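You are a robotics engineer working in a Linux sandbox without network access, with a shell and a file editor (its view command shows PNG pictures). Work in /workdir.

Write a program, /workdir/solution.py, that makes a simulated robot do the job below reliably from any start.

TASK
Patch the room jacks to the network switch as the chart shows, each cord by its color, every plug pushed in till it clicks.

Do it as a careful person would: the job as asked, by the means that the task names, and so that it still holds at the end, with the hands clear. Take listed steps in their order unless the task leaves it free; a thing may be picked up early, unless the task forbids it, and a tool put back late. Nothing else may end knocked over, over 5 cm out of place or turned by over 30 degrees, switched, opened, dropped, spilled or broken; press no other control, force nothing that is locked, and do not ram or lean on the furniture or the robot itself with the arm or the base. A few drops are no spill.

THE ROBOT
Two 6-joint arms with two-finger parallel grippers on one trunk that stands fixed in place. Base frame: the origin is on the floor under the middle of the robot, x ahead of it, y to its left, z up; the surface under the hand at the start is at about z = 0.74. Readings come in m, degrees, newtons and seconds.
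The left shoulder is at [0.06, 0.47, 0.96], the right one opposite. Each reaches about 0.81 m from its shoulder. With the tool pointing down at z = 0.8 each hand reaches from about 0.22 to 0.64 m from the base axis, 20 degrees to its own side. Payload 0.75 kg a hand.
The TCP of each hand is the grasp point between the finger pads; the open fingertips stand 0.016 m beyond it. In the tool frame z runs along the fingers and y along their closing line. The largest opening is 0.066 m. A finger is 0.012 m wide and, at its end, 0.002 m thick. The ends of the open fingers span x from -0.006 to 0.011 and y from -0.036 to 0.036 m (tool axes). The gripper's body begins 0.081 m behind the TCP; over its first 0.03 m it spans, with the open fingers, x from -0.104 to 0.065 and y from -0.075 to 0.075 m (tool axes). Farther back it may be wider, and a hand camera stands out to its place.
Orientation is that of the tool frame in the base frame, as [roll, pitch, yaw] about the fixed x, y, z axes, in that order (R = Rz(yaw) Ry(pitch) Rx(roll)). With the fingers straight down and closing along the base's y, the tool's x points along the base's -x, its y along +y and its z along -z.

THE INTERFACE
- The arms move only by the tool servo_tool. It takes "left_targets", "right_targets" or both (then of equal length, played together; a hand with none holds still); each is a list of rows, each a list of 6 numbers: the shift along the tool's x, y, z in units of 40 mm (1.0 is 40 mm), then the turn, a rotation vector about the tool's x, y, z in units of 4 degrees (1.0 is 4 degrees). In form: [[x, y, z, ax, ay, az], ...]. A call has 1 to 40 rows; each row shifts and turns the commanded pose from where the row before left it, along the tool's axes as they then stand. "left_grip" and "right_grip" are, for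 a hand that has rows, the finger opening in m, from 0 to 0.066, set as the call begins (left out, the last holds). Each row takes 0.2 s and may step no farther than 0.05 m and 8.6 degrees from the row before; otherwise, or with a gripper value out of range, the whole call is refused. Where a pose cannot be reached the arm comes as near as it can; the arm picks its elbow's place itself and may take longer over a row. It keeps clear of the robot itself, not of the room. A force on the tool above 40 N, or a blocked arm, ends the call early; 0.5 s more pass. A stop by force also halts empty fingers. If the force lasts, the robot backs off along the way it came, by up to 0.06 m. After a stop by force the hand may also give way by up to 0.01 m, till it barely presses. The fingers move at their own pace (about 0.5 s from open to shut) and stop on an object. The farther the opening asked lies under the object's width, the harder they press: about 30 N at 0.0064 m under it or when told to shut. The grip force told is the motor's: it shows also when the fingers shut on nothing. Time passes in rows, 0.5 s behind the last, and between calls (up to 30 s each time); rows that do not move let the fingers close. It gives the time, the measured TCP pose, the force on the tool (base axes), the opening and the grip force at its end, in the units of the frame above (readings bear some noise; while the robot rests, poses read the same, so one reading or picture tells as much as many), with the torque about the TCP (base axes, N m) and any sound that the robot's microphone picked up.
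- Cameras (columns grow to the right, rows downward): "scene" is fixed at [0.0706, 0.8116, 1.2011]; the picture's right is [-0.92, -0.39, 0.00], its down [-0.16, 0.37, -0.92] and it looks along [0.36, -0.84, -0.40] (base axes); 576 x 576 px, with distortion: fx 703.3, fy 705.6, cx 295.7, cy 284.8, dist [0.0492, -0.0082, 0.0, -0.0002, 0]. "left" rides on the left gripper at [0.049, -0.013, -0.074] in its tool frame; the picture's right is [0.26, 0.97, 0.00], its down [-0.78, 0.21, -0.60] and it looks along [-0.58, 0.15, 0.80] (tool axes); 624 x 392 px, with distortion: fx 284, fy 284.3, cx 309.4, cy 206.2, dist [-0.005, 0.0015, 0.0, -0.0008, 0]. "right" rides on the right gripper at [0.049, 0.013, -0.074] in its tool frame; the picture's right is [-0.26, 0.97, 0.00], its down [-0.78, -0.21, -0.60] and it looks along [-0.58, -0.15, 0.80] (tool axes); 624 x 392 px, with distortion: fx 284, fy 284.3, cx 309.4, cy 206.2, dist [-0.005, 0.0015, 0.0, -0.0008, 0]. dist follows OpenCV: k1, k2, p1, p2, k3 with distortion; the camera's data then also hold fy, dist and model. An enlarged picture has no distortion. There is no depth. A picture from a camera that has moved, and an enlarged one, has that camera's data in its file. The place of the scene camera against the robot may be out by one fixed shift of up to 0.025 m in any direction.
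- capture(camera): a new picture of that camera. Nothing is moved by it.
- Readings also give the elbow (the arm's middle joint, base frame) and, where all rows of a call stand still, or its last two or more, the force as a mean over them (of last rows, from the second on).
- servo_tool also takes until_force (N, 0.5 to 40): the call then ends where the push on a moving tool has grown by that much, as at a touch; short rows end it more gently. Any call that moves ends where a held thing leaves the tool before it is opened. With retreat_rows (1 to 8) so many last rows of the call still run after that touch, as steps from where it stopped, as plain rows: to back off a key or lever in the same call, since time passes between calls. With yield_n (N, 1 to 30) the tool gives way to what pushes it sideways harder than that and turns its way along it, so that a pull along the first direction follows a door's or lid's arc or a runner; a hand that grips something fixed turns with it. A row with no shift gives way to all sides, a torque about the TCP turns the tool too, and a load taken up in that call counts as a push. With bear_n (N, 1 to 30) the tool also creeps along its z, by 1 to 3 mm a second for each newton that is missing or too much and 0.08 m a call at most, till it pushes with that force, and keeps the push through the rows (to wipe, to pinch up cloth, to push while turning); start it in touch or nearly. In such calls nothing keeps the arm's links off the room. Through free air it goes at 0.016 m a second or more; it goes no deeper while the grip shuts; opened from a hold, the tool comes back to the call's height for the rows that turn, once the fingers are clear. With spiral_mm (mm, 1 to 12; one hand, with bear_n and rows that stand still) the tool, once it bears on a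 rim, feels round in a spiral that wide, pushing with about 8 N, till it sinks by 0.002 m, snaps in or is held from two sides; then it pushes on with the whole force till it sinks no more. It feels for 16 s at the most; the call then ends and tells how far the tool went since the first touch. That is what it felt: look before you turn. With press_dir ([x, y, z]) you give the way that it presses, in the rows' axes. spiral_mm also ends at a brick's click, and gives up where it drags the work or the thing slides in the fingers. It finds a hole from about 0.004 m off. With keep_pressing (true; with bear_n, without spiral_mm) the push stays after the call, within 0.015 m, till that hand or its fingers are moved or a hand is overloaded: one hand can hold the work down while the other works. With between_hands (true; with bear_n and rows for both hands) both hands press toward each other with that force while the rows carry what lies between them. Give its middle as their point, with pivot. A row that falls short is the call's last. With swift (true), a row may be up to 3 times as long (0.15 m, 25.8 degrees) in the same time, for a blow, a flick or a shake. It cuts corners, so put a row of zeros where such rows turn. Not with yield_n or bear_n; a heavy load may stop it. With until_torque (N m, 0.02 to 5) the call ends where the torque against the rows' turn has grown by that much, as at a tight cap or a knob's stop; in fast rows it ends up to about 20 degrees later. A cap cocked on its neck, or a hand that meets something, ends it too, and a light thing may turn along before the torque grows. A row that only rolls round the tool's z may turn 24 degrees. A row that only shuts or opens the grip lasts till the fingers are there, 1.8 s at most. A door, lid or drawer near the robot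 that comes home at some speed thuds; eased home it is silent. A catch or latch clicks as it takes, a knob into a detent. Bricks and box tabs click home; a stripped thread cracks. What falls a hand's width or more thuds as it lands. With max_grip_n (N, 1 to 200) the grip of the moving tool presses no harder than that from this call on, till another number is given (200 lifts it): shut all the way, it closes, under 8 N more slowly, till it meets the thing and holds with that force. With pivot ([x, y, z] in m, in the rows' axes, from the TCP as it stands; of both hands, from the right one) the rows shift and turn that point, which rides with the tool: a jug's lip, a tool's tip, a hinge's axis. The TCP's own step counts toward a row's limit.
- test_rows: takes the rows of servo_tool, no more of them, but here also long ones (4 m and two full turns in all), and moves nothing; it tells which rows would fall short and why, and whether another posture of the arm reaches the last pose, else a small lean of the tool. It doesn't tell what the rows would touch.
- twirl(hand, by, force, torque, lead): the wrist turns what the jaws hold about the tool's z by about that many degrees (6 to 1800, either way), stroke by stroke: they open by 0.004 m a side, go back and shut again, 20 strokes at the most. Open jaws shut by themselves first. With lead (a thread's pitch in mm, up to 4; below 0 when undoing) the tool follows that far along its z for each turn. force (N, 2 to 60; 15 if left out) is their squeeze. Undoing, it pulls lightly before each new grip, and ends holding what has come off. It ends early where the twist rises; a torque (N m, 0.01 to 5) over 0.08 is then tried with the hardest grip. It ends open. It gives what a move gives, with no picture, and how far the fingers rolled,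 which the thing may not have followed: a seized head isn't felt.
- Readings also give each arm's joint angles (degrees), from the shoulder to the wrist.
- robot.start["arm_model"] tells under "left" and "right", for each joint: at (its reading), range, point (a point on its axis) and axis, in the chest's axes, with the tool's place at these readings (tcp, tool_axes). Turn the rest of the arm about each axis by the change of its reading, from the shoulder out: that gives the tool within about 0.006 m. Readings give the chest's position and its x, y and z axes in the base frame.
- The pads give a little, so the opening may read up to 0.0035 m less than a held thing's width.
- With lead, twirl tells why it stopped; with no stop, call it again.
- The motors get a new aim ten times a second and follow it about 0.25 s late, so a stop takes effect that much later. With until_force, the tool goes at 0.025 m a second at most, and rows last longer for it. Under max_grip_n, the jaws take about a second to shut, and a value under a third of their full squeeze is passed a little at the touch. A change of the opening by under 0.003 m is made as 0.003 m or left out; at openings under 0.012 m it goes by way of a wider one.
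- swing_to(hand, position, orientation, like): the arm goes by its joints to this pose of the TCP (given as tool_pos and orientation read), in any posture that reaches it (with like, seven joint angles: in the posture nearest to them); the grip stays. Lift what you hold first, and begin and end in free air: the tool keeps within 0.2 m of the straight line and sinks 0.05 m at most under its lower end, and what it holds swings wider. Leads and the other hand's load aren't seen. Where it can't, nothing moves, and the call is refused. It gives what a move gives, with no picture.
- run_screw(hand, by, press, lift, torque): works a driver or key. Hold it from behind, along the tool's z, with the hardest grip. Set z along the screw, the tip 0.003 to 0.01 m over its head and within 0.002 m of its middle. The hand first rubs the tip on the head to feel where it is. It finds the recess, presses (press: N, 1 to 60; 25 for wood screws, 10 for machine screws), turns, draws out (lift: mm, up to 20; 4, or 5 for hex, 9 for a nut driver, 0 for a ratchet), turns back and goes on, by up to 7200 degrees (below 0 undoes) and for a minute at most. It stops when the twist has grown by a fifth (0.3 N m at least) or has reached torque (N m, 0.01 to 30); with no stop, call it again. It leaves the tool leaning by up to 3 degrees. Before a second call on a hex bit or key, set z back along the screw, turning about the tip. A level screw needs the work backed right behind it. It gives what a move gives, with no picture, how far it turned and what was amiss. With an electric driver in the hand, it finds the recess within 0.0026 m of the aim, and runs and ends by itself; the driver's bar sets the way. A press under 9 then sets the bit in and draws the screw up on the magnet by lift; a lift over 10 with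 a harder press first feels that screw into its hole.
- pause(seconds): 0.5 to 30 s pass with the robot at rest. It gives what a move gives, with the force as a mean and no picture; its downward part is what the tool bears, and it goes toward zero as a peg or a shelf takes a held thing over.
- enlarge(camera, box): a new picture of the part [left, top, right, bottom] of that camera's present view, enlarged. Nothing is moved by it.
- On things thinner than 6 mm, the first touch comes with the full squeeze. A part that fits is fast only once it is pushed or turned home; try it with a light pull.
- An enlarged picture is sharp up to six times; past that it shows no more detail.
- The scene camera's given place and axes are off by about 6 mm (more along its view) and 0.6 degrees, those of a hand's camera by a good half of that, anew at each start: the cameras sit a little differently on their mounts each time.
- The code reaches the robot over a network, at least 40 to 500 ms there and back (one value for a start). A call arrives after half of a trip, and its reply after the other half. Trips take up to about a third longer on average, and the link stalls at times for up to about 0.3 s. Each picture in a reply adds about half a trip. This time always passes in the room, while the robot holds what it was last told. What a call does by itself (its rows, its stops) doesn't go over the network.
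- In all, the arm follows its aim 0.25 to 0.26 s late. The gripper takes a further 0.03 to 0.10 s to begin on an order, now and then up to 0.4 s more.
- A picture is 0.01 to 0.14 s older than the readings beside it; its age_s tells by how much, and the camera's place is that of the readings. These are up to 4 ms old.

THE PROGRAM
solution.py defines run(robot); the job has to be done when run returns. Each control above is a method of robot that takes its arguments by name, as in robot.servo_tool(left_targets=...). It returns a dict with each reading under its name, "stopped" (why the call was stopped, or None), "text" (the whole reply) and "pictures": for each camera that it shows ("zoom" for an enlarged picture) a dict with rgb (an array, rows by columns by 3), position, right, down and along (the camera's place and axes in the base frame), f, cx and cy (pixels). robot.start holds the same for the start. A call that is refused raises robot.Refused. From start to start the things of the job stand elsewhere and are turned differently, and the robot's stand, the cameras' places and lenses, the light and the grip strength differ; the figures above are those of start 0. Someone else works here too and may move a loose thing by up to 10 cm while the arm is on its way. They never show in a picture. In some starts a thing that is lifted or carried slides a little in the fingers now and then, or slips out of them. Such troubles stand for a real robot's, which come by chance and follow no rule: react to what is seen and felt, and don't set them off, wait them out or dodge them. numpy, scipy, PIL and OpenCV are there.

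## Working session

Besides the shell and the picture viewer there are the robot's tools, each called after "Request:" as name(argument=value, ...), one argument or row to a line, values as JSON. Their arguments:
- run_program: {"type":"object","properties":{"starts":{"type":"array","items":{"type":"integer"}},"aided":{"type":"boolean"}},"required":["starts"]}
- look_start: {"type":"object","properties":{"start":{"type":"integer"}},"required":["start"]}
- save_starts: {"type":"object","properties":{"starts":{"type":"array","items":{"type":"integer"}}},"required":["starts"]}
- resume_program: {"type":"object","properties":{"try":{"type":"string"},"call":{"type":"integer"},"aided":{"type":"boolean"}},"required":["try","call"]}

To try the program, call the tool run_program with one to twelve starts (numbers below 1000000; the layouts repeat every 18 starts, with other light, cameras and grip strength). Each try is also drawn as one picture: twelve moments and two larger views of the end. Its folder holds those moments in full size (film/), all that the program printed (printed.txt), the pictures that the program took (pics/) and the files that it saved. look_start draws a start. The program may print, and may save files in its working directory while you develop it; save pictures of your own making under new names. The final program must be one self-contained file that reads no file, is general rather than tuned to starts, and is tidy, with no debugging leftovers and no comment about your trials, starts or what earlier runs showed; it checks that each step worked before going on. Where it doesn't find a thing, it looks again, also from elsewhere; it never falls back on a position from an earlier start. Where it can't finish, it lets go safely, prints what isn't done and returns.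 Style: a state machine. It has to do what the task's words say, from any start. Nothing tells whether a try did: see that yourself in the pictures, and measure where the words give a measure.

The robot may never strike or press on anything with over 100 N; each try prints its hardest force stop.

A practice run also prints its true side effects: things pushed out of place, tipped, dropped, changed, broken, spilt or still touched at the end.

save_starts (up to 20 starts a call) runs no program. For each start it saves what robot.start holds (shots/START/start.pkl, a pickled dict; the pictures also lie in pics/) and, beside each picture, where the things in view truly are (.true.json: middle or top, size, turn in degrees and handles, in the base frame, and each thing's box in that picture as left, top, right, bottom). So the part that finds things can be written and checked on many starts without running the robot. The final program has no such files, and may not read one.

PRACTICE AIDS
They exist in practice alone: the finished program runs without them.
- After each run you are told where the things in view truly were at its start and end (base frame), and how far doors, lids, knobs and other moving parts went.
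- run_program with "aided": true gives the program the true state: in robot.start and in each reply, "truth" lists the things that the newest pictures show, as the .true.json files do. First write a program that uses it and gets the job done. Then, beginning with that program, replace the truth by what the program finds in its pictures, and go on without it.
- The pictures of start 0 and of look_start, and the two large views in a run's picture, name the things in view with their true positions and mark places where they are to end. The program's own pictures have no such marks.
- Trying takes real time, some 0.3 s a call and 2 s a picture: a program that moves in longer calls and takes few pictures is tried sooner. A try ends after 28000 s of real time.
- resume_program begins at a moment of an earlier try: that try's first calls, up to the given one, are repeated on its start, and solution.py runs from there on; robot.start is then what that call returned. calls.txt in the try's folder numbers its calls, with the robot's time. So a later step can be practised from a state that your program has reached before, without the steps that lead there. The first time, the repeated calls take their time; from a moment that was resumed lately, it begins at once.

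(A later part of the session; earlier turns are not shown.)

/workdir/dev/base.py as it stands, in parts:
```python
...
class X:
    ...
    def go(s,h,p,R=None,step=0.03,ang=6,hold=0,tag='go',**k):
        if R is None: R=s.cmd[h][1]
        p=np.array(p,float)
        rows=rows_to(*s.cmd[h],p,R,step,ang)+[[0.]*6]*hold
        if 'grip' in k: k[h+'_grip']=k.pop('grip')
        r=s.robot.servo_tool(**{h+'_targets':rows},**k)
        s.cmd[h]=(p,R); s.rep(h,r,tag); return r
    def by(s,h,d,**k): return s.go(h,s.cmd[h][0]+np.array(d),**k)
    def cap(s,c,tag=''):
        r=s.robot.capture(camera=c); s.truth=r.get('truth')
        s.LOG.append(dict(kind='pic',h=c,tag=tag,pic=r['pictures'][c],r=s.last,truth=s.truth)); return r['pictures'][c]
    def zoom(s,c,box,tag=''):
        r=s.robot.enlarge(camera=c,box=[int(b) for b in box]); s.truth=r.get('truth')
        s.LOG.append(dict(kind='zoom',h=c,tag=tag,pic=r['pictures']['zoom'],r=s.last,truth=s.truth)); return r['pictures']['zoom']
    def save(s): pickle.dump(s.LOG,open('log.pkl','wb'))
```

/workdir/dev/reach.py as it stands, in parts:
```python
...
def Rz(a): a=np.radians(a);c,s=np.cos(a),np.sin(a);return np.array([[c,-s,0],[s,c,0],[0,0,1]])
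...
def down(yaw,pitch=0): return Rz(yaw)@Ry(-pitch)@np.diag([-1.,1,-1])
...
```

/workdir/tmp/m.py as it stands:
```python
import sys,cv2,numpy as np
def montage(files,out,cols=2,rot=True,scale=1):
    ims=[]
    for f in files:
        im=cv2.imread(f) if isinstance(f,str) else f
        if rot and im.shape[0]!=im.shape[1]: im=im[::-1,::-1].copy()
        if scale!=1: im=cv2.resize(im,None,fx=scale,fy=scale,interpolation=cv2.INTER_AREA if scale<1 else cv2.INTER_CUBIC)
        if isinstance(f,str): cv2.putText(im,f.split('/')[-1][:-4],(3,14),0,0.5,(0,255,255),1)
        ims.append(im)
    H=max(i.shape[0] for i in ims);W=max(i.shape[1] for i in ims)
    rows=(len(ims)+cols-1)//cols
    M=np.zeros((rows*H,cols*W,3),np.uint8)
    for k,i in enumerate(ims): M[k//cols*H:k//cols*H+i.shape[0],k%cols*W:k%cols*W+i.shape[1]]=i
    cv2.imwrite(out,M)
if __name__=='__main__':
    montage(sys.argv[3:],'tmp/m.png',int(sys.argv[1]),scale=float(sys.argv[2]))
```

Request:
run_program(
  starts=[0],
  aided=true,
)

```text
start 0: the program ran to its end; ended at 43 s after 46 calls; force stops 0; side effects: none; picture: runs/004_start0/film.png
truly, at the start (base frame, m): blue patch cord middle [0.338, -0.068, 0.743]; blue plug middle [0.263, 0.029, 0.746], turned 21.0 degrees; blue plug middle [0.306, 0.053, 0.746], turned 24.0 degrees; red patch cord middle [0.307, 0.31, 0.744]; red plug middle [0.361, 0.202, 0.746], turned -141.0 degrees; red plug middle [0.399, 0.222, 0.746], turned -143.0 degrees; green patch cord middle [0.352, -0.078, 0.746]; green plug middle [0.389, 0.04, 0.747], turned -29.0 degrees; green plug middle [0.431, 0.019, 0.747], turned -29.0 degrees; yellow patch cord middle [0.256, 0.265, 0.743]; yellow plug middle [0.247, 0.138, 0.746], turned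 -176.0 degrees; yellow plug middle [0.293, 0.148, 0.746], turned -170.0 degrees; beige star tile middle [0.37, -0.285, 0.745], turned -89.0 degrees; black and red corner tile middle [0.46, -0.285, 0.745], turned -88.0 degrees; black border strip middle [0.285, -0.315, 0.747], turned -90.0 degrees; plain red tile middle [0.55, -0.285, 0.745], turned -2.0 degrees
truly, at the end (base frame, m): blue patch cord middle [0.338, -0.068, 0.743]; blue plug middle [0.263, 0.029, 0.746], turned 21.0 degrees; blue plug middle [0.306, 0.053, 0.746], turned 24.0 degrees; red patch cord middle [0.307, 0.31, 0.744]; red plug middle [0.361, 0.202, 0.746], turned -141.0 degrees; red plug middle [0.399, 0.222, 0.746], turned -143.0 degrees; green patch cord middle [0.352, -0.078, 0.746]; green plug middle [0.389, 0.04, 0.747], turned -29.0 degrees; green plug middle [0.431, 0.019, 0.747], turned -29.0 degrees; yellow patch cord middle [0.256, 0.265, 0.743]; yellow plug middle [0.247, 0.138, 0.746], turned -176.0 degrees; yellow plug middle [0.293, 0.148, 0.746], turned -170.0 degrees; red scrap tray middle [0.44, 0.56, 0.754], turned -90.0 degrees; patch chart middle [0.722, 0.02, 0.873], turned -97.0 degrees; beige star tile middle [0.37, -0.285, 0.745], turned -89.0 degrees; black and red corner tile middle [0.46, -0.285, 0.745], turned -88.0 degrees
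] w=0.0659 g=0.0 q=[47.1, 11.7, 0.0, 120.1, -25.4, 36.2, 66.1] stop=None []
go t=8.9 left p=[0.4049 0.2458 0.8063] d=[ 4.9 -4.2  6.3] dR=[-0.4 -1.   0. ] F=[0.85, -2.69, 4.97] w=0.0659 g=0.1 q=[42.6, 19.5, 0.0, 125.3, -62.3, 22.9, 98.7] stop=None []
go t=11.1 left p=[0.4018 0.1814 0.8036] d=[1.8 1.4 3.6] dR=[-0.2 -0.4  0.2] F=[-7.26, 10.32, 3.85] w=0.0659 g=0.0 q=[50.1, 25.4, 0.0, 114.5, -51.6, 29.6, 93.8] stop=None []
go t=13.3 left p=[0.4023 0.104  0.8118] d=[2.3 4.  1.8] dR=[ 0.  -0.4  0.2] F=[-7.52, 12.66, 2.8] w=0.0659 g=0.0 q=[56.7, 32.6, 0.0, 98.3, -42.0, 39.3, 87.7] stop=None []
go t=15.5 left p=[0.4018 0.0241 0.8114] d=[1.8 4.1 1.4] dR=[ 0.2 -0.4  0.2] F=[-8.08, 16.0, 3.09] w=0.0659 g=0.0 q=[61.7, 43.5, 0.0, 77.2, -35.8, 49.9, 83.1] stop=None []
go t=19.1 left p=[0.3996 0.2985 0.8335] d=[-0.4 -1.5 -6.5] dR=[ 0.2  0.7 -0.1] F=[11.4, -5.91, -7.08] w=0.0659 g=0.1 q=[23.9, 10.8, 0.0, 126.8, 13.3, 24.6, -27.5] stop=None []
go t=22.7 left p=[0.419  0.2018 0.9028] d=[-1.   1.8  2.8] dR=[-0.1 -0.4 -0.2] F=[-15.55, 9.96, -1.63] w=0.0659 g=0.1 q=[32.2, 33.6, 0.0, 73.0, 10.4, 90.1, 30.4] stop=None []
go t=25.9 left p=[0.3331 0.3962 0.9957] d=[ 3.1 -3.8 -4.3] dR=[-0.   0.8  0.2] F=[11.6, -5.0, 2.3] w=0.0659 g=0.0 q=[14.9, -12.4, 0.0, 115.9, 0.3, 77.2, 15.0] stop=None []
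go t=28.7 right p=[ 0.3014 -0.0028  0.9225] d=[ 1.4 -2.8  2.5] dR=[ 0.4 -0.3  0.1] F=[-8.91, -17.88, -3.37] w=0.0659 g=0.0 q=[62.7, 36.7, 0.0, 61.5, 0.0, 81.3, 62.5] stop=None []
go t=31.1 right p=[0.3622 0.0015 0.859 ] d=[2.2 1.5 9. ] dR=[ 0.7 -0.2  0.1] F=[1.82, 3.46, 5.15] w=0.0659 g=0.1 q=[63.6, 40.9, 0.0, 68.8, -20.2, 61.9, 71.8] stop=None []
go t=33.5 right p=[ 0.4013 -0.0169  0.8082] d=[1.3 3.1 8.2] dR=[ 0.6 -0.2  0.1] F=[0.67, 2.51, 4.42] w=0.0659 g=0.0 q=[61.9, 44.4, 0.0, 76.0, -35.2, 49.5, 82.9] stop=None []
go t=36.5 right p=[ 0.3781 -0.1008  0.8307] d=[-1.9 -0.8 -9.3] dR=[-0.7  0.6 -0. ] F=[9.29, 12.45, -4.7] w=0.0659 g=0.1 q=[50.7, 26.2, 0.0, 101.5, -6.4, 33.7, 15.4] stop=None []
go t=39.2 right p=[0.3906 0.0394 0.8335] d=[ 1.6 -0.6  6.5] dR=[ 0.3 -0.3 -0.4] F=[-9.1, -13.73, 2.18] w=0.04 g=0.0 q=[56.3, 41.0, 0.0, 77.1, 4.2, 31.7, -7.4] stop=None []
go t=40.9 right p=[0.3914 0.0415 0.7936] d=[2.4 1.5 6.6] dR=[ 0.3 -0.2 -0.2] F=[-3.88, -5.13, 4.66] w=0.04 g=0.1 q=[56.3, 45.5, 0.0, 77.0, 4.9, 27.3, -8.3] stop=None []
go t=42.7 right p=[0.3916 0.0416 0.773 ] d=[2.6 1.6 6. ] dR=[ 0.3 -0.2 -0.2] F=[-2.54, -4.07, 4.61] w=0.04 g=0.0 q=[56.3, 47.9, 0.0, 77.0, 5.3, 24.8, -8.7] stop=None []
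```

```bash
cd /workdir; P=runs/004_start0/pics; ls $P | grep png | tr '\n' ' '; python3 tmp/m.py 3 1 $(ls $P/*_left.png | sed -n 2,9p) $(ls $P/*_right.png | sed -n 2,8p) $(ls $P/*_zoom.png | sed -n '3p;13,14p')
```

```text
000_left.png 000_right.png 000_scene.png 003_left.png 004_zoom.png 007_left.png 008_zoom.png 010_left.png 011_zoom.png 013_left.png 014_zoom.png 017_left.png 018_zoom.png 020_left.png 021_zoom.png 024_left.png 025_zoom.png 027_left.png 028_zoom.png 032_right.png 033_zoom.png 036_right.png 037_zoom.png 039_right.png 040_zoom.png 043_right.png 044_zoom.png 046_right.png 048_right.png 049_zoom.png 052_right.png 053_zoom.png 
```

View /workdir/tmp/m.png

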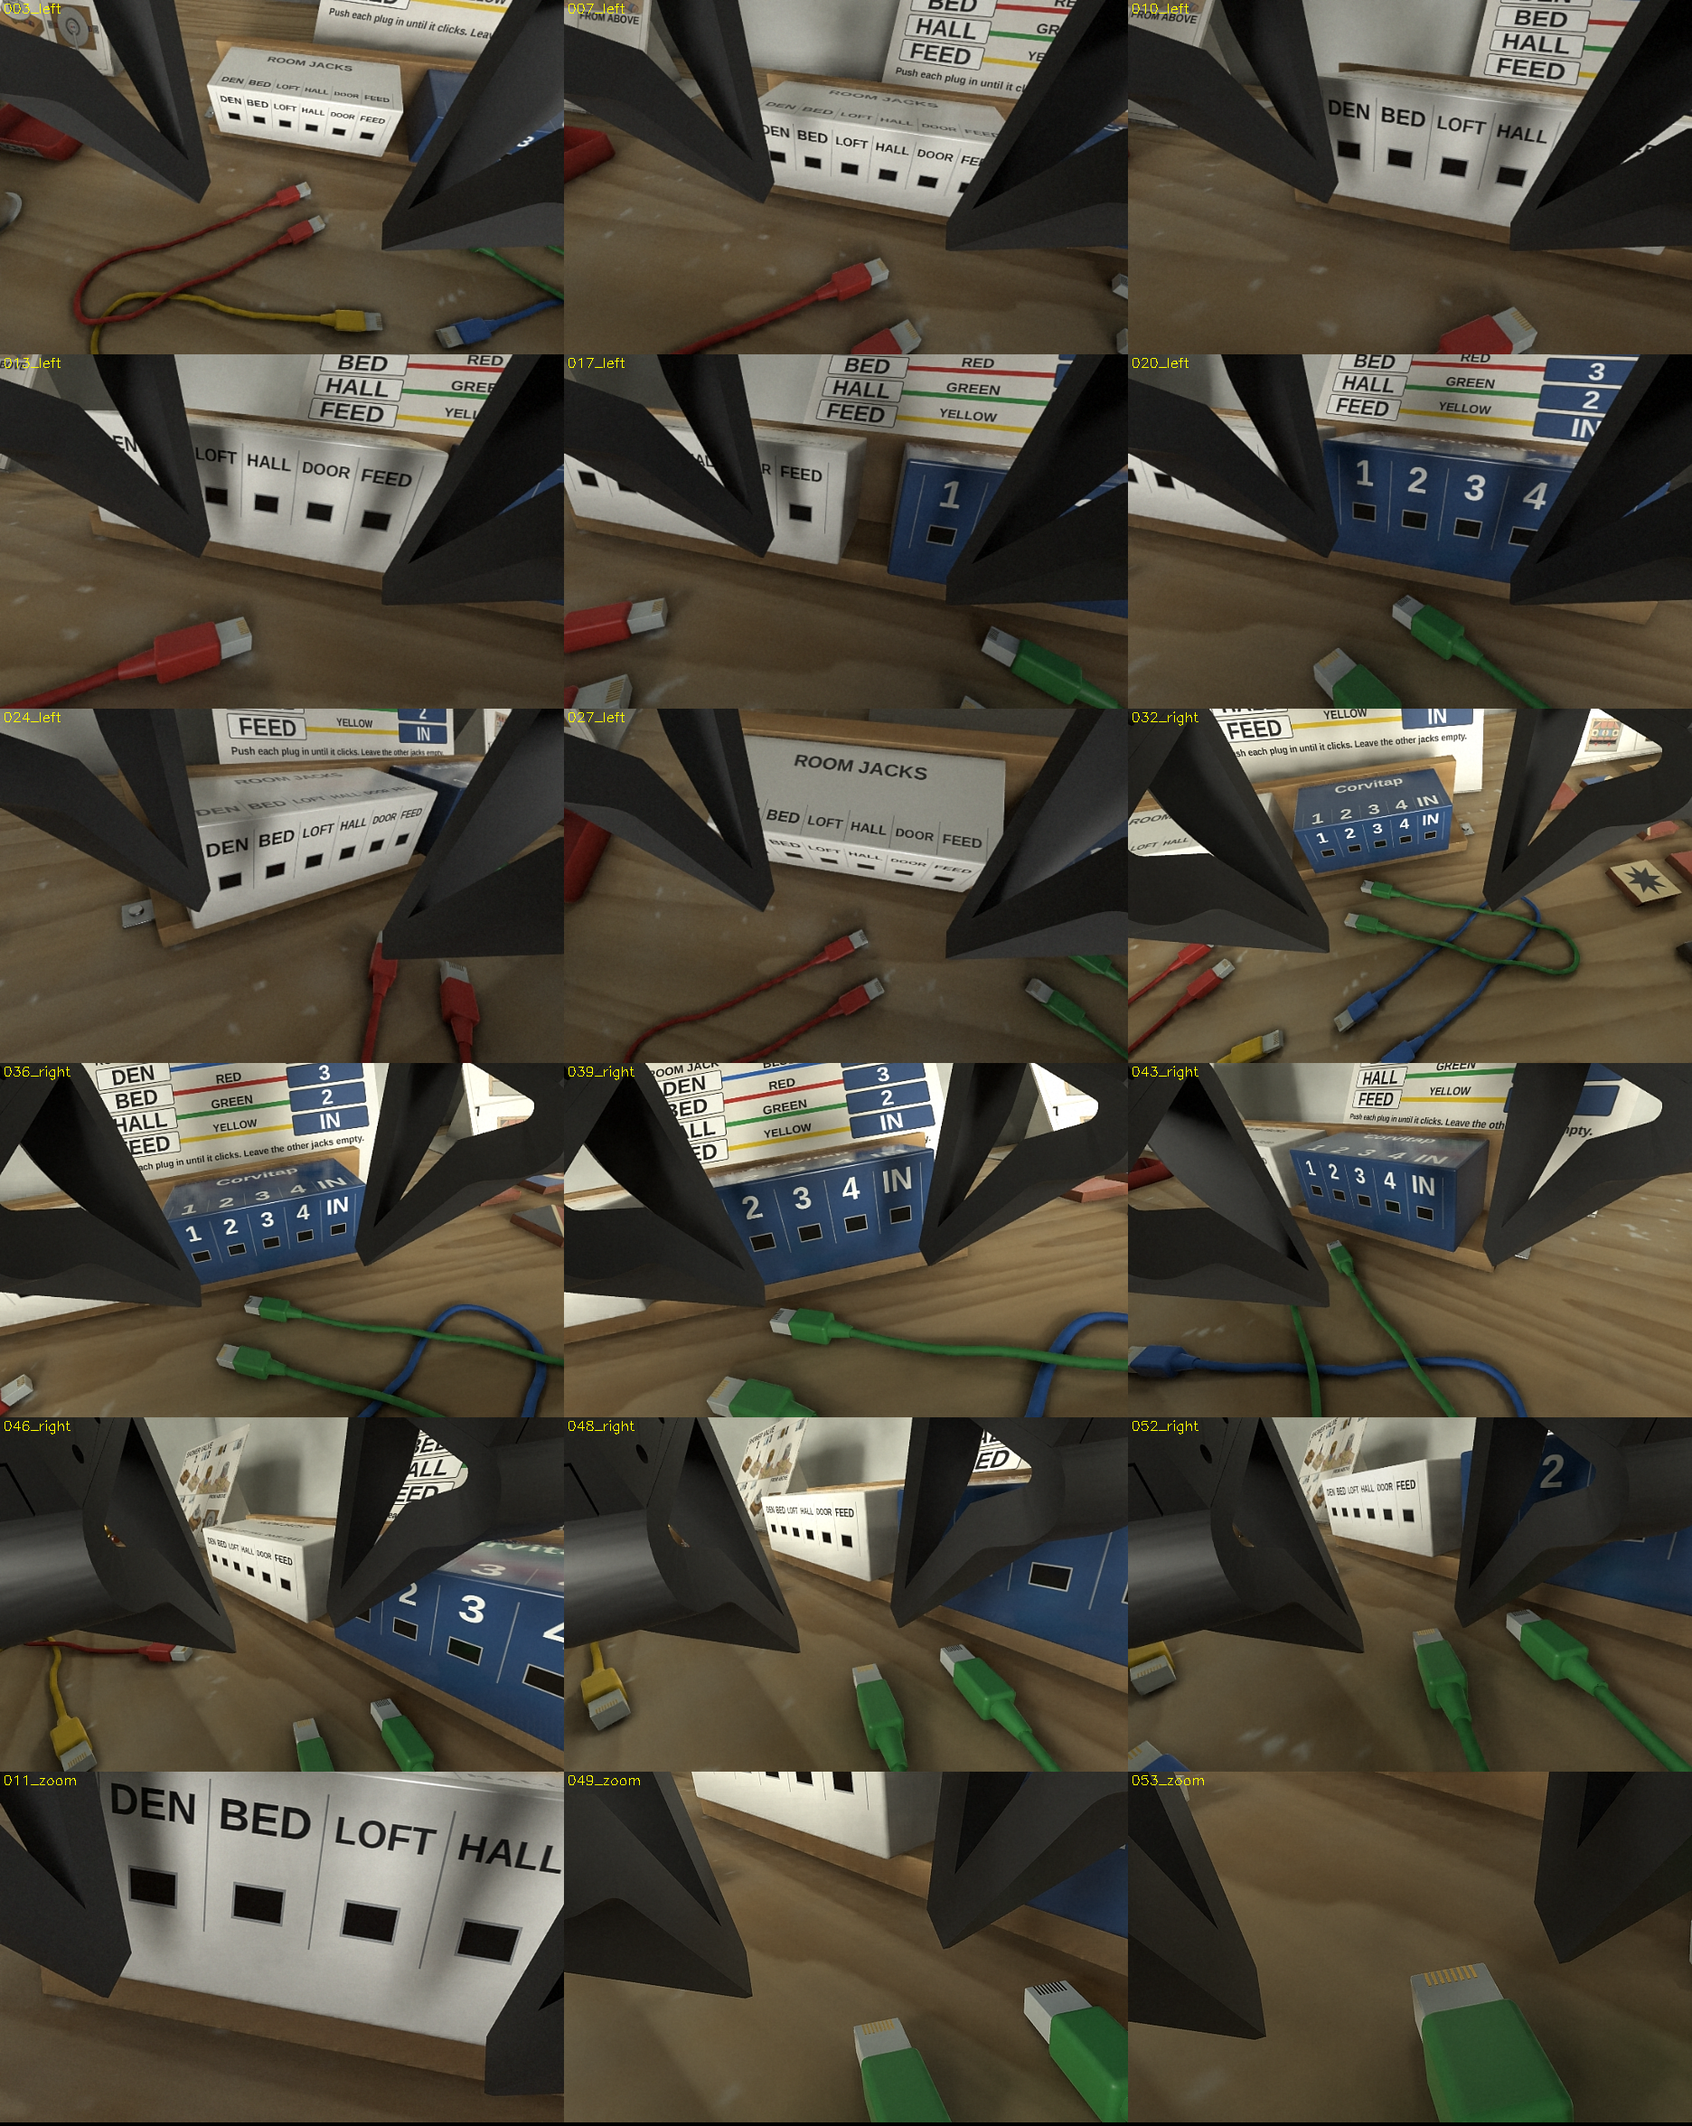

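```bash
cd /workdir; cat > dev/geo.py <<'EOF'
import numpy as np, cv2
from scipy.spatial.transform import Rotation as Rot
class Cam:
    def __init__(s,pic):
        s.rgb=pic['rgb']; s.c=np.array(pic['position'],float)
        M=np.column_stack([pic['right'],pic['down'],pic['along']]); U,_,V=np.linalg.svd(M); s.R=U@V
        s.K=np.array([[pic['f'],0,pic['cx']],[0,pic.get('fy',pic['f']),pic['cy']],[0,0,1.]])
        s.d=np.array(pic.get('dist',np.zeros(5)),float)
    def proj(s,P,R=None,c=None):
        R=s.R if R is None else R; c=s.c if c is None else c
        q=(np.asarray(P,float)-c)@R; x=q[...,0]/q[...,2]; y=q[...,1]/q[...,2]; r2=x*x+y*y
        k1,k2,p1,p2,k3=s.d; g=1+r2*(k1+r2*(k2+r2*k3))
        return np.stack([s.K[0,0]*(x*g+2*p1*x*y+p2*(r2+2*x*x))+s.K[0,2],s.K[1,1]*(y*g+p1*(r2+2*y*y)+2*p2*x*y)+s.K[1,2]],-1)
    def ray(s,uv):
        n=cv2.undistortPoints(np.asarray(uv,float).reshape(-1,1,2),s.K,s.d).reshape(-1,2)
        return np.column_stack([n,np.ones(len(n))])@s.R.T
def quads(rgb):
    g=rgb.astype(np.float32).max(2); out=[]
    gs=cv2.GaussianBlur(g,(0,0),0.5)
    for t in (25,35,50,65):
        cs,_=cv2.findContours((gs<t).astype(np.uint8),cv2.RETR_LIST,cv2.CHAIN_APPROX_NONE)
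        for c in cs:
            a=cv2.contourArea(c)
            if a<25 or a>9000: continue
            hull=cv2.convexHull(c)
            if a<0.9*cv2.contourArea(hull): continue
            q=cv2.approxPolyDP(hull,0.06*cv2.arcLength(hull,True),True)
            if len(q)!=4 or cv2.contourArea(q)<0.8*a: continue
            q=q.reshape(4,2).astype(float); m=q.mean(0)
            if any(np.linalg.norm(m-o.mean(0))<4 for o in out): continue
            out.append(q)
    return out
EOF
cat > tmp/t1.py <<'EOF'
import sys; sys.path.insert(0,'dev')
from geo import *; import pickle
np.set_printoptions(precision=4,suppress=True,linewidth=160)
L=[l for l in pickle.load(open('runs/004_start0/log.pkl','rb')) if l['kind']!='move']
for i,l in enumerate(L):
    cam=Cam(l['pic']); Q=quads(cam.rgb)
    if not Q: continue
    r=cam.ray([q.mean(0) for q in Q]); 
    n=np.array([np.cos(np.radians(-7)),np.sin(np.radians(-7)),0]); t=(n@np.array([0.47,0,0])-n@cam.c)/(r@n); P=cam.c+r*t[:,None]
    P=P[np.argsort(-P[:,1])]
    print(i,l['kind'],l['h'],' '.join(f'({p[1]:.3f},{p[2]:.3f})' for p in P if 0.74<p[2]<0.82))
EOF
python3 tmp/t1.py
```

```text
0 pic left (0.327,0.746) (0.248,0.760) (0.177,0.773)
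1 zoom left (0.328,0.746) (0.287,0.753) (0.248,0.760) (0.212,0.767) (0.177,0.773) (0.144,0.779)
2 pic left (0.323,0.756) (0.280,0.762) (0.241,0.768) (0.203,0.773) (0.167,0.778) (0.138,0.782)
3 zoom left (0.323,0.756) (0.293,0.790) (0.281,0.762) (0.271,0.793) (0.241,0.768) (0.207,0.801) (0.203,0.773) (0.179,0.804) (0.167,0.778) (0.138,0.782)
4 pic left (0.332,0.801) (0.317,0.770) (0.286,0.804) (0.273,0.774) (0.263,0.807) (0.232,0.778) (0.193,0.782) (0.137,0.794) (0.133,0.794)
5 zoom left (0.332,0.801) (0.318,0.769) (0.287,0.805) (0.273,0.774) (0.264,0.806) (0.232,0.778) (0.197,0.812) (0.193,0.782)
6 pic left (0.255,0.774) (0.213,0.778) (0.173,0.782) (0.136,0.785) (0.127,0.814)
7 zoom left (0.256,0.774) (0.217,0.808) (0.213,0.778) (0.187,0.810) (0.173,0.782) (0.136,0.785) (0.127,0.814)
8 pic left (0.405,0.750) (0.155,0.777) (0.146,0.808) (0.057,0.788)
9 zoom left (0.156,0.777) (0.146,0.807) (0.058,0.788)
10 pic left (0.342,0.753) (0.288,0.759) (0.196,0.817) (0.072,0.782) (0.035,0.786) (0.001,0.790)
11 zoom left (0.121,0.766) (0.072,0.782) (0.036,0.786) (0.001,0.790) (-0.030,0.793)
12 pic left (0.300,0.792) (0.288,0.761) (0.261,0.797) (0.250,0.767) (0.241,0.799) (0.214,0.772) (0.181,0.778)
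13 zoom left (0.330,0.813) (0.300,0.792) (0.288,0.761) (0.261,0.797) (0.250,0.767) (0.241,0.799) (0.214,0.772) (0.185,0.806) (0.181,0.777) (0.161,0.809) (0.151,0.782) (0.122,0.786)
14 pic left (0.315,0.766) (0.288,0.775) (0.071,0.755)
15 zoom left (0.316,0.766) (0.288,0.775) (0.215,0.799) (0.186,0.808)
16 pic right (-0.038,0.777)
17 zoom right (0.054,0.768) (0.022,0.772) (-0.009,0.774) (-0.039,0.777) (-0.068,0.781)
18 pic right (0.115,0.809) (0.053,0.777) (0.022,0.779) (-0.007,0.781) (-0.037,0.782) (-0.066,0.784)
19 zoom right (0.074,0.785) (0.053,0.777) (0.023,0.779) (-0.007,0.781) (-0.036,0.783) (-0.065,0.784)
20 pic right (0.022,0.783) (-0.007,0.785) (-0.036,0.785) (-0.063,0.786) (-0.126,0.798)
21 zoom right (0.053,0.758) (0.022,0.784) (-0.007,0.785) (-0.035,0.786) (-0.063,0.786) (-0.089,0.810)
22 pic right (0.053,0.781) (-0.009,0.784) (-0.039,0.785) (-0.069,0.787)
23 zoom right (0.054,0.781) (0.022,0.782) (-0.009,0.784) (-0.039,0.785) (-0.068,0.787)
24 pic right (0.194,0.767) (0.157,0.769) (0.031,0.776) (-0.001,0.778) (-0.030,0.780)
25 pic right (0.227,0.773) (0.189,0.774) (0.152,0.775) (0.042,0.777) (-0.001,0.780)
26 zoom right (0.227,0.769) (0.190,0.772) (0.153,0.775) (0.035,0.770) (0.023,0.775)
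27 pic right (0.186,0.776) (0.150,0.777) (0.031,0.819)
```

```bash
cd /workdir; cat >> dev/geo.py <<'EOF'
from scipy.ndimage import map_coordinates
def refine_quad(g,q,reach=2.5):
    lines=[]
    m=q.mean(0)
    for i in range(4):
        a,b=q[i],q[(i+1)%4]; d=(b-a)/np.linalg.norm(b-a); n=np.array([d[1],-d[0]])
        if n@(a-m)<0: n=-n
        ts=np.linspace(0.15,0.85,15); s=np.arange(-reach,reach+.01,0.25)
        P=a+ts[:,None,None]*(b-a)+s[None,:,None]*n
        v=map_coordinates(g,[P[...,1],P[...,0]],order=3,mode='nearest')
        dv=np.clip(np.diff(v,axis=1),0,None)**3; e=(dv*(s[:-1]+.125)).sum(1)/(dv.sum(1)+1e-9)
        pts=a+ts[:,None]*(b-a)+e[:,None]*n
        vx,vy,x0,y0=cv2.fitLine(pts.astype(np.float32),cv2.DIST_HUBER,0,0.01,0.01).ravel()
        lines.append(np.cross([x0,y0,1],[x0+vx,y0+vy,1]))
    c=np.array([np.cross(lines[i-1],lines[i]) for i in range(4)]); return c[:,:2]/c[:,2:]
EOF
cat > tmp/t2.py <<'EOF'
import sys; sys.path.insert(0,'dev')
from geo import *; import pickle
from scipy.optimize import least_squares
from reach import Rz
np.set_printoptions(precision=4,suppress=True,linewidth=160)
L=[l for l in pickle.load(open('runs/004_start0/log.pkl','rb')) if l['kind']!='move']
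ID={1:[.328,.287,.248,.212,.177,.144],3:[.323,.281,.241,.203,.167,.138],5:[.318,.273,.232,.193],7:[None,None,.256,.213,.173,.136][1:]+[None],9:[None]*5+[.156,.058],11:[None]*6+[.072,.036,.001,-.03],13:[.288,.25,.214,.181,.151,.122],17:[None]*6+[.054,.022,-.009,-.039,-.068],19:[None]*6+[.053,.023,-.007,-.036,-.065],21:[None]*7+[.022,-.007,-.035,-.063],23:[None]*6+[.054,.022,-.009,-.039,-.068],24:[None]*4+[.194,.157,None,.031,-.001,-.03]}
ID[7]=[None,None,.256,.213,.173,.136]
obs=[]
for i,ys in ID.items():
    cam=Cam(L[i]['pic']); Q=quads(cam.rgb); g=cam.rgb.astype(np.float32).mean(2)
    n=np.array([np.cos(np.radians(-7)),np.sin(np.radians(-7)),0])
    for q in Q:
        r=cam.ray(q); t=(n@np.array([0.47,0,0])-n@cam.c)/(r@n); P=cam.c+r*t[:,None]; m=P.mean(0)
        for j,y in enumerate(ys):
            if y is not None and abs(y-m[1])<0.0015 and m[2]<0.792:
                q2=refine_quad(g,refine_quad(g,q)); d=P-m
                r=cam.ray(q2); o=np.argsort(np.arctan2(d[:,2]*1.4,-d[:,1]))
                obs.append((i,j,q2[o]))
print(len(obs))
ids=list(ID); cams={i:Cam(L[i]['pic']) for i in ids}
def jack(x,j):
    pr,ps,gap,w,h,dz,dx,w2,h2=x[4:13]
    u=j*pr if j<6 else 5*pr+gap+(j-6)*ps
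    if j>=6: w,h=w2,h2
    c=np.array([[-1,-1],[1,-1],[1,1],[-1,1]])*[w/2,h/2]
    P=np.column_stack([np.full(4,dx*(j>=6)),-(u+c[:,0]),c[:,1]+dz*(j>=6)])
    return P@Rz(x[3]).T+x[:3]
def res(x):
    out=[]; com={'left':x[13:19],'right':x[19:25]}; e=x[25:].reshape(-1,6)
    for i,j,q in obs:
        k=e[ids.index(i)]+com[L[i]['h']]; c=cams[i]
        out+=list(((c.proj(jack(x,j),Rot.from_rotvec(k[3:]).as_matrix()@c.R,c.c+k[:3])-q)/0.3).ravel())
    return np.r_[out,(e/([.002]*3+[.02]*3)).ravel(),x[13:25]/(([.006]*3+[.05]*3)*2)]
x0=np.r_[0.44,0.29,0.775,8,.026,.028,.07,.012,.009,0,0,.012,.009,np.zeros(12+6*len(ids))]
s=least_squares(res,x0,loss='soft_l1',x_scale='jac'); x=s.x
print(x[:4],x[4:13]*1000); print(x[13:25].reshape(2,6)*([1000]*3+[57.3]*3)); print(x[25:].reshape(-1,6)*([1000]*3+[57.3]*3))
r=s.fun[:len(obs)*8].reshape(-1,8)*.3; print(np.sqrt((r**2).mean(1)).round(2))
pickle.dump((x,ids),open('tmp/ba.pkl','wb'))
ims=[]
for i in (3,13,19,23):
    c=cams[i]; k=x[25:].reshape(-1,6)[ids.index(i)]+(x[13:19] if L[i]['h']=='left' else x[19:25])
    u,v=np.meshgrid(np.arange(-0.03,0.18,0.0002)+(0.19 if i>15 else 0),np.arange(0.045,-0.045,-0.0002))
    P=np.stack([0*u,-u,v],-1)@Rz(x[3]).T+x[:3]
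    uv=c.proj(P,Rot.from_rotvec(k[3:]).as_matrix()@c.R,c.c+k[:3]).astype(np.float32)
    ims.append(cv2.remap(c.rgb,uv[...,0],uv[...,1],cv2.INTER_CUBIC)[...,::-1])
cv2.imwrite('tmp/m.png',np.vstack([ims[0],ims[3]]))
EOF
python3 tmp/t2.py
```

```text
55
[ 0.4662  0.2928  0.7892 -0.3843] [30.2065 30.1406 80.4491 13.1269  9.1057  0.0726 -0.3478 13.0813  9.0837]
[[ 9.2843  2.7854 -4.0977  1.8682  0.8866 -2.6645]
 [-9.2842 -2.7854  4.0977  0.4319 -1.7623  2.6713]]
[[-2.5698 -0.4214 -1.1184 -1.0657  0.3959 -0.5227]
 [-0.8034  1.1091 -0.2808 -0.0997  0.1565 -0.2352]
 [ 1.251   0.7328  0.9233  0.476   0.0154  0.3629]
 [ 0.7119  0.6218  0.1907  0.4766 -0.1941  0.2916]
 [ 0.2856  0.6847  0.1746  0.4365 -0.0649 -0.0042]
 [ 0.1874 -0.3117  0.724   0.459   0.1927  0.1227]
 [ 0.7269 -6.0354 -1.1618 -0.6779 -0.3595 -0.3705]
 [ 1.8219  0.1072  0.8392  0.6592  0.1585 -0.6028]
 [-1.7005 -0.0882 -0.276   0.252   0.0122  0.3928]
 [-3.0758  0.8504 -0.0108 -0.1084  0.6217  0.8787]
 [ 2.0275 -1.9676 -0.6204 -0.1079 -0.173   0.4576]
 [-0.3643  0.3246  0.4933 -0.6033 -1.0768 -0.7852]]
[ 0.15  0.16  0.17  0.16  0.11  0.09  0.09  0.25  0.09  0.15 13.4   0.11  0.34  0.07  0.05  0.05  0.17  0.08  0.04  0.05  0.11  0.07  0.1   0.04  0.04  0.07
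  0.06  0.07  0.14  0.12  0.07  0.12  0.16  0.16  0.12  0.08  0.19  0.14  0.11  0.1   0.07  0.13  0.07  0.1   0.06  0.16  0.13  0.08  0.08  0.21  0.2   5.31
  0.36  0.21  0.16]
```

View /workdir/tmp/m.png

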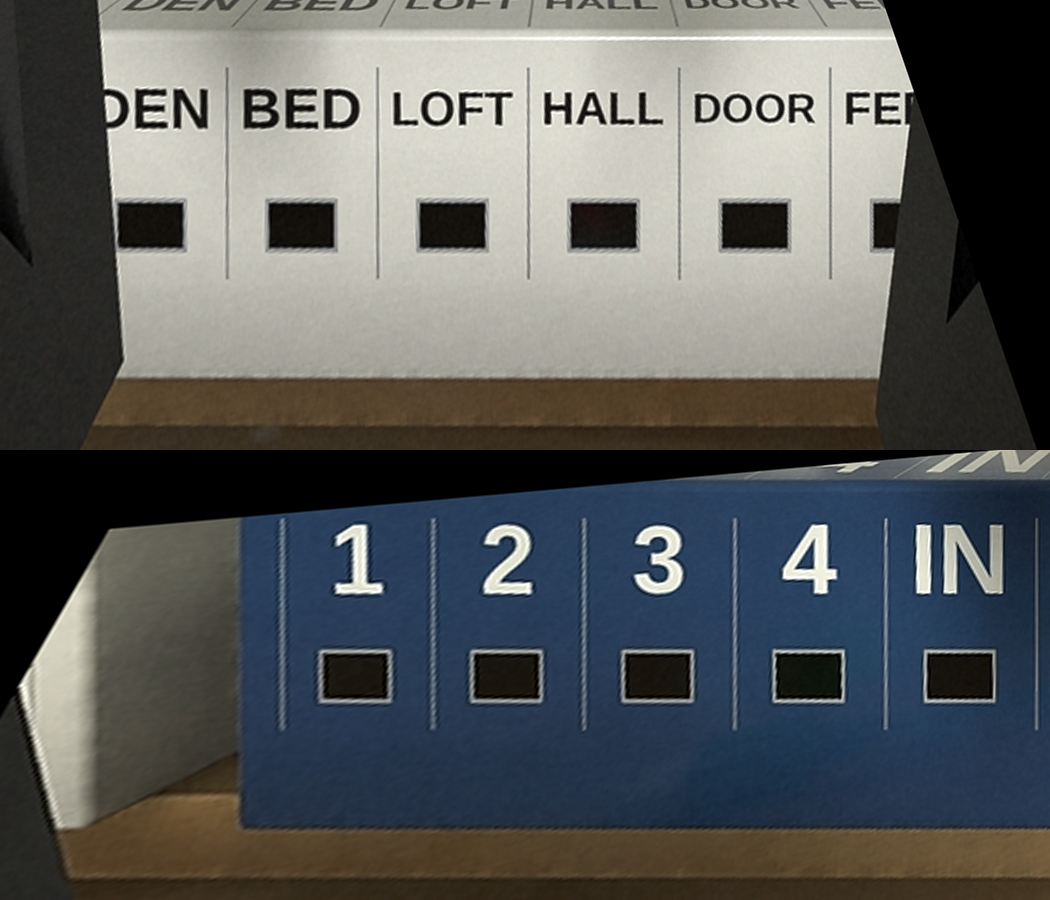

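```bash
cd /workdir; cat > solution.py <<'EOF'
import sys; sys.path.insert(0,'/workdir/dev')
from base import *
from geo import Cam
def run(robot):
    x=X(robot)
    def zoom_at(h,P,w):
        c=Cam(x.cap(h)); u,v=c.proj(P); u=np.clip(u,w/2,624-w/2); hh=w*392/624; v=np.clip(v,hh/2,392-hh/2)
        x.zoom(h,[u-w/2,v-hh/2,u+w/2,v+hh/2])
    try:
        x.go('left',[0.33,0.40,1.0],down(0))
        x.go('right',[0.35,-0.1,0.95],down(0,55),hold=2)
        for g in (0.066,0.04,0.014):
            x.by('right',[0,0,0],grip=g,hold=4); x.cap('right'); x.zoom('right',[190,80,430,231])
        x.go('left',[0.35,0.25,0.95],down(0,55),hold=2)
        for g in (0.066,0.04,0.014):
            x.by('left',[0,0,0],grip=g,hold=4); x.cap('left'); x.zoom('left',[190,80,430,231])
        c=np.array([0.361,0.202,0.747])
        x.go('left',c+[0,0,0.10],down(-51,-30),grip=0.066); x.go('left',c+[0,0,0.04],hold=2); zoom_at('left',c,180)
        x.go('left',c+[0,0,0.10],down(-51,0)); x.go('left',[0.33,0.40,1.0],down(0))
        c=np.array([0.389,0.040,0.747])
        x.go('right',c+[-0.06,0.03,0.08],down(-29,35),grip=0.066); x.by('right',[0,0,-0.05],hold=2); zoom_at('right',c,150)
        R=down(61,30)
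        x.by('right',[0,0,0.05])
        x.go('right',c+[0,0,0.08],R,hold=2,grip=0.04)
        x.go('right',c+[-0.002,-0.002,0.02],R,hold=2,grip=0.034); x.cap('right')
        x.by('right',[0,0,-0.02],step=0.002,until_force=6); x.cap('right'); x.zoom('right',[229,100,389,200])
    finally: x.save()
EOF
```

```text
(no output)
```

Request:
run_program(
  starts=[0],
  aided=true,
)

```text
start 0: the program ran to its end; ended at 45 s after 38 calls; force stops 0; side effects: patch green a is still touched; picture: runs/005_start0/film.png
truly, at the start (base frame, m): blue patch cord middle [0.338, -0.068, 0.743]; blue plug middle [0.263, 0.029, 0.746], turned 21.0 degrees; blue plug middle [0.306, 0.053, 0.746], turned 24.0 degrees; red patch cord middle [0.307, 0.31, 0.744]; red plug middle [0.361, 0.202, 0.746], turned -141.0 degrees; red plug middle [0.399, 0.222, 0.746], turned -143.0 degrees; green patch cord middle [0.352, -0.078, 0.746]; green plug middle [0.389, 0.04, 0.747], turned -29.0 degrees; green plug middle [0.431, 0.019, 0.747], turned -29.0 degrees; yellow patch cord middle [0.256, 0.265, 0.743]; yellow plug middle [0.247, 0.138, 0.746], turned -176.0 degrees; yellow plug middle [0.293, 0.148, 0.746], turned -170.0 degrees; beige star tile middle [0.37, -0.285, 0.745], turned -89.0 degrees; black and red corner tile middle [0.46, -0.285, 0.745], turned -88.0 degrees; black border strip middle [0.285, -0.315, 0.747], turned -90.0 degrees; plain red tile middle [0.55, -0.285, 0.745], turned -2.0 degrees
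truly, at the end (base frame, m): blue patch cord middle [0.338, -0.068, 0.743]; blue plug middle [0.263, 0.029, 0.746], turned 21.0 degrees; blue plug middle [0.306, 0.053, 0.746], turned 24.0 degrees; red patch cord middle [0.307, 0.31, 0.744]; red plug middle [0.361, 0.202, 0.746], turned -141.0 degrees; red plug middle [0.399, 0.222, 0.746], turned -143.0 degrees; green patch cord middle [0.352, -0.078, 0.746]; green plug middle [0.389, 0.041, 0.746], turned -29.0 degrees; green plug middle [0.431, 0.019, 0.747], turned -29.0 degrees; yellow patch cord middle [0.256, 0.265, 0.743]; yellow plug middle [0.247, 0.138, 0.746], turned -176.0 degrees; yellow plug middle [0.293, 0.148, 0.746], turned -170.0 degrees; red scrap tray middle [0.44, 0.56, 0.754], turned -90.0 degrees; beige star tile middle [0.37, -0.285, 0.745], turned -89.0 degrees; patch chart middle [0.722, 0.02, 0.873], turned -97.0 degrees; plain red tile middle [0.55, -0.285, 0.745], turned -2.0 degrees
 0.25   0.9546] d=[0.7 0.  4.6] dR=[-0.5 -0.6  0.3] F=[0.43, 3.3, 4.22] w=0.0141 g=0.1 q=[60.2, -6.1, 0.0, 137.2, -77.7, 47.0, 117.3] stop=None []
go t=25.9 left p=[0.3627 0.2021 0.8496] d=[1.7 0.1 2.6] dR=[-0.2 -0.9  0.1] F=[-13.6, 12.1, 1.6] w=0.0659 g=0.1 q=[43.6, 38.3, 0.0, 78.4, -4.2, 92.4, -6.3] stop=None []
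go t=27.4 left p=[0.3651 0.1996 0.7917] d=[ 4.1 -2.4  4.7] dR=[-0.3 -0.8 -0.3] F=[1.97, -3.14, 4.4] w=0.0659 g=0.1 q=[43.6, 44.8, 0.0, 78.6, -4.1, 85.7, -6.3] stop=None []
go t=29.6 left p=[0.361  0.2036 0.8376] d=[ 0.   1.6 -9.4] dR=[1.4 0.9 0.1] F=[11.1, -11.1, -4.0] w=0.0659 g=0.0 q=[41.7, 21.8, 0.0, 104.8, -0.5, 55.0, -8.9] stop=None []
go t=32.1 left p=[0.3299 0.4    0.9926] d=[-0.1  0.  -7.4] dR=[ 0.2  1.2 -0.6] F=[2.0, -1.3, -8.0] w=0.0659 g=0.1 q=[14.5, -12.7, 0.0, 116.8, 0.1, 77.1, 13.8] stop=None []
go t=34.4 right p=[0.3327 0.0571 0.8405] d=[  3.7 -12.9  13.5] dR=[-0.  -1.8  2.2] F=[-6.4, -24.1, 2.1] w=0.0655 g=0.0 q=[74.0, 69.6, 0.0, 21.9, -36.1, 94.6, 100.1] stop=None ['right hand out of reach, approached as far as the arm can: row 8 (row 8: joint 2 at its end (1 is at the shoulder); short by 0.015 m and 2.0 degrees)']
go t=35.5 right p=[0.3326 0.0575 0.8113] d=[-0.1  0.4 20.8] dR=[ 0.3 -0.  -0. ] F=[1.6, 5.7, 4.6] w=0.0655 g=0.1 q=[74.0, 70.8, 0.0, 25.2, -35.9, 90.8, 102.8] stop=None ['right hand out of reach, approached as far as the arm can: row 2 (row 2: joint 2 at its end (1 is at the shoulder); short by 0.017 m and 0.0 degrees)']
go t=37.2 right p=[0.3314 0.0557 0.8428] d=[ -1.2  -1.8 -18.5] dR=[-1.2  0.6  0.1] F=[-3.1, -10.6, -1.4] w=0.0655 g=0.1 q=[74.1, 71.0, 0.0, 18.5, -36.0, 97.0, 98.2] stop=None []
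go t=41.2 right p=[0.3821 0.0343 0.8048] d=[ -6.9  -5.7 -22.2] dR=[-1.3  0.8  0.1] F=[-3.48, -3.79, -4.66] w=0.0396 g=0.1 q=[56.7, 43.1, 0.0, 78.7, 4.4, 29.9, -7.8] stop=None []
go t=42.9 right p=[0.3853 0.0394 0.7681] d=[-1.7  1.4  1.1] dR=[ 0.3 -0.1  0.3] F=[-0.27, 0.3, 5.06] w=0.0337 g=0.1 q=[56.7, 47.7, 0.0, 78.6, 5.9, 23.7, -9.3] stop=None []
go t=44.4 right p=[0.3855 0.0397 0.7679] d=[-1.5  1.7 20.9] dR=[ 0.5 -0.2  0.3] F=[3.0, 3.4, 1.0] w=0.0337 g=0.0 q=[56.7, 47.7, 0.0, 78.6, 5.9, 23.5, -9.4] stop=stopped in row 3 (right hand): the force on the tool changed by as much as was asked; the commanded pose now lies on the row's line, as far along as the tool got ["stopped in row 3 (right hand): the force on the tool changed by as much as was asked; the commanded pose now lies on the row's line, as far along as the tool got"]
```

```bash
cd /workdir; P=runs/005_start0/pics; python3 tmp/m.py 3 1 $(ls $P/*_zoom.png)
```

```text
(no output)
```

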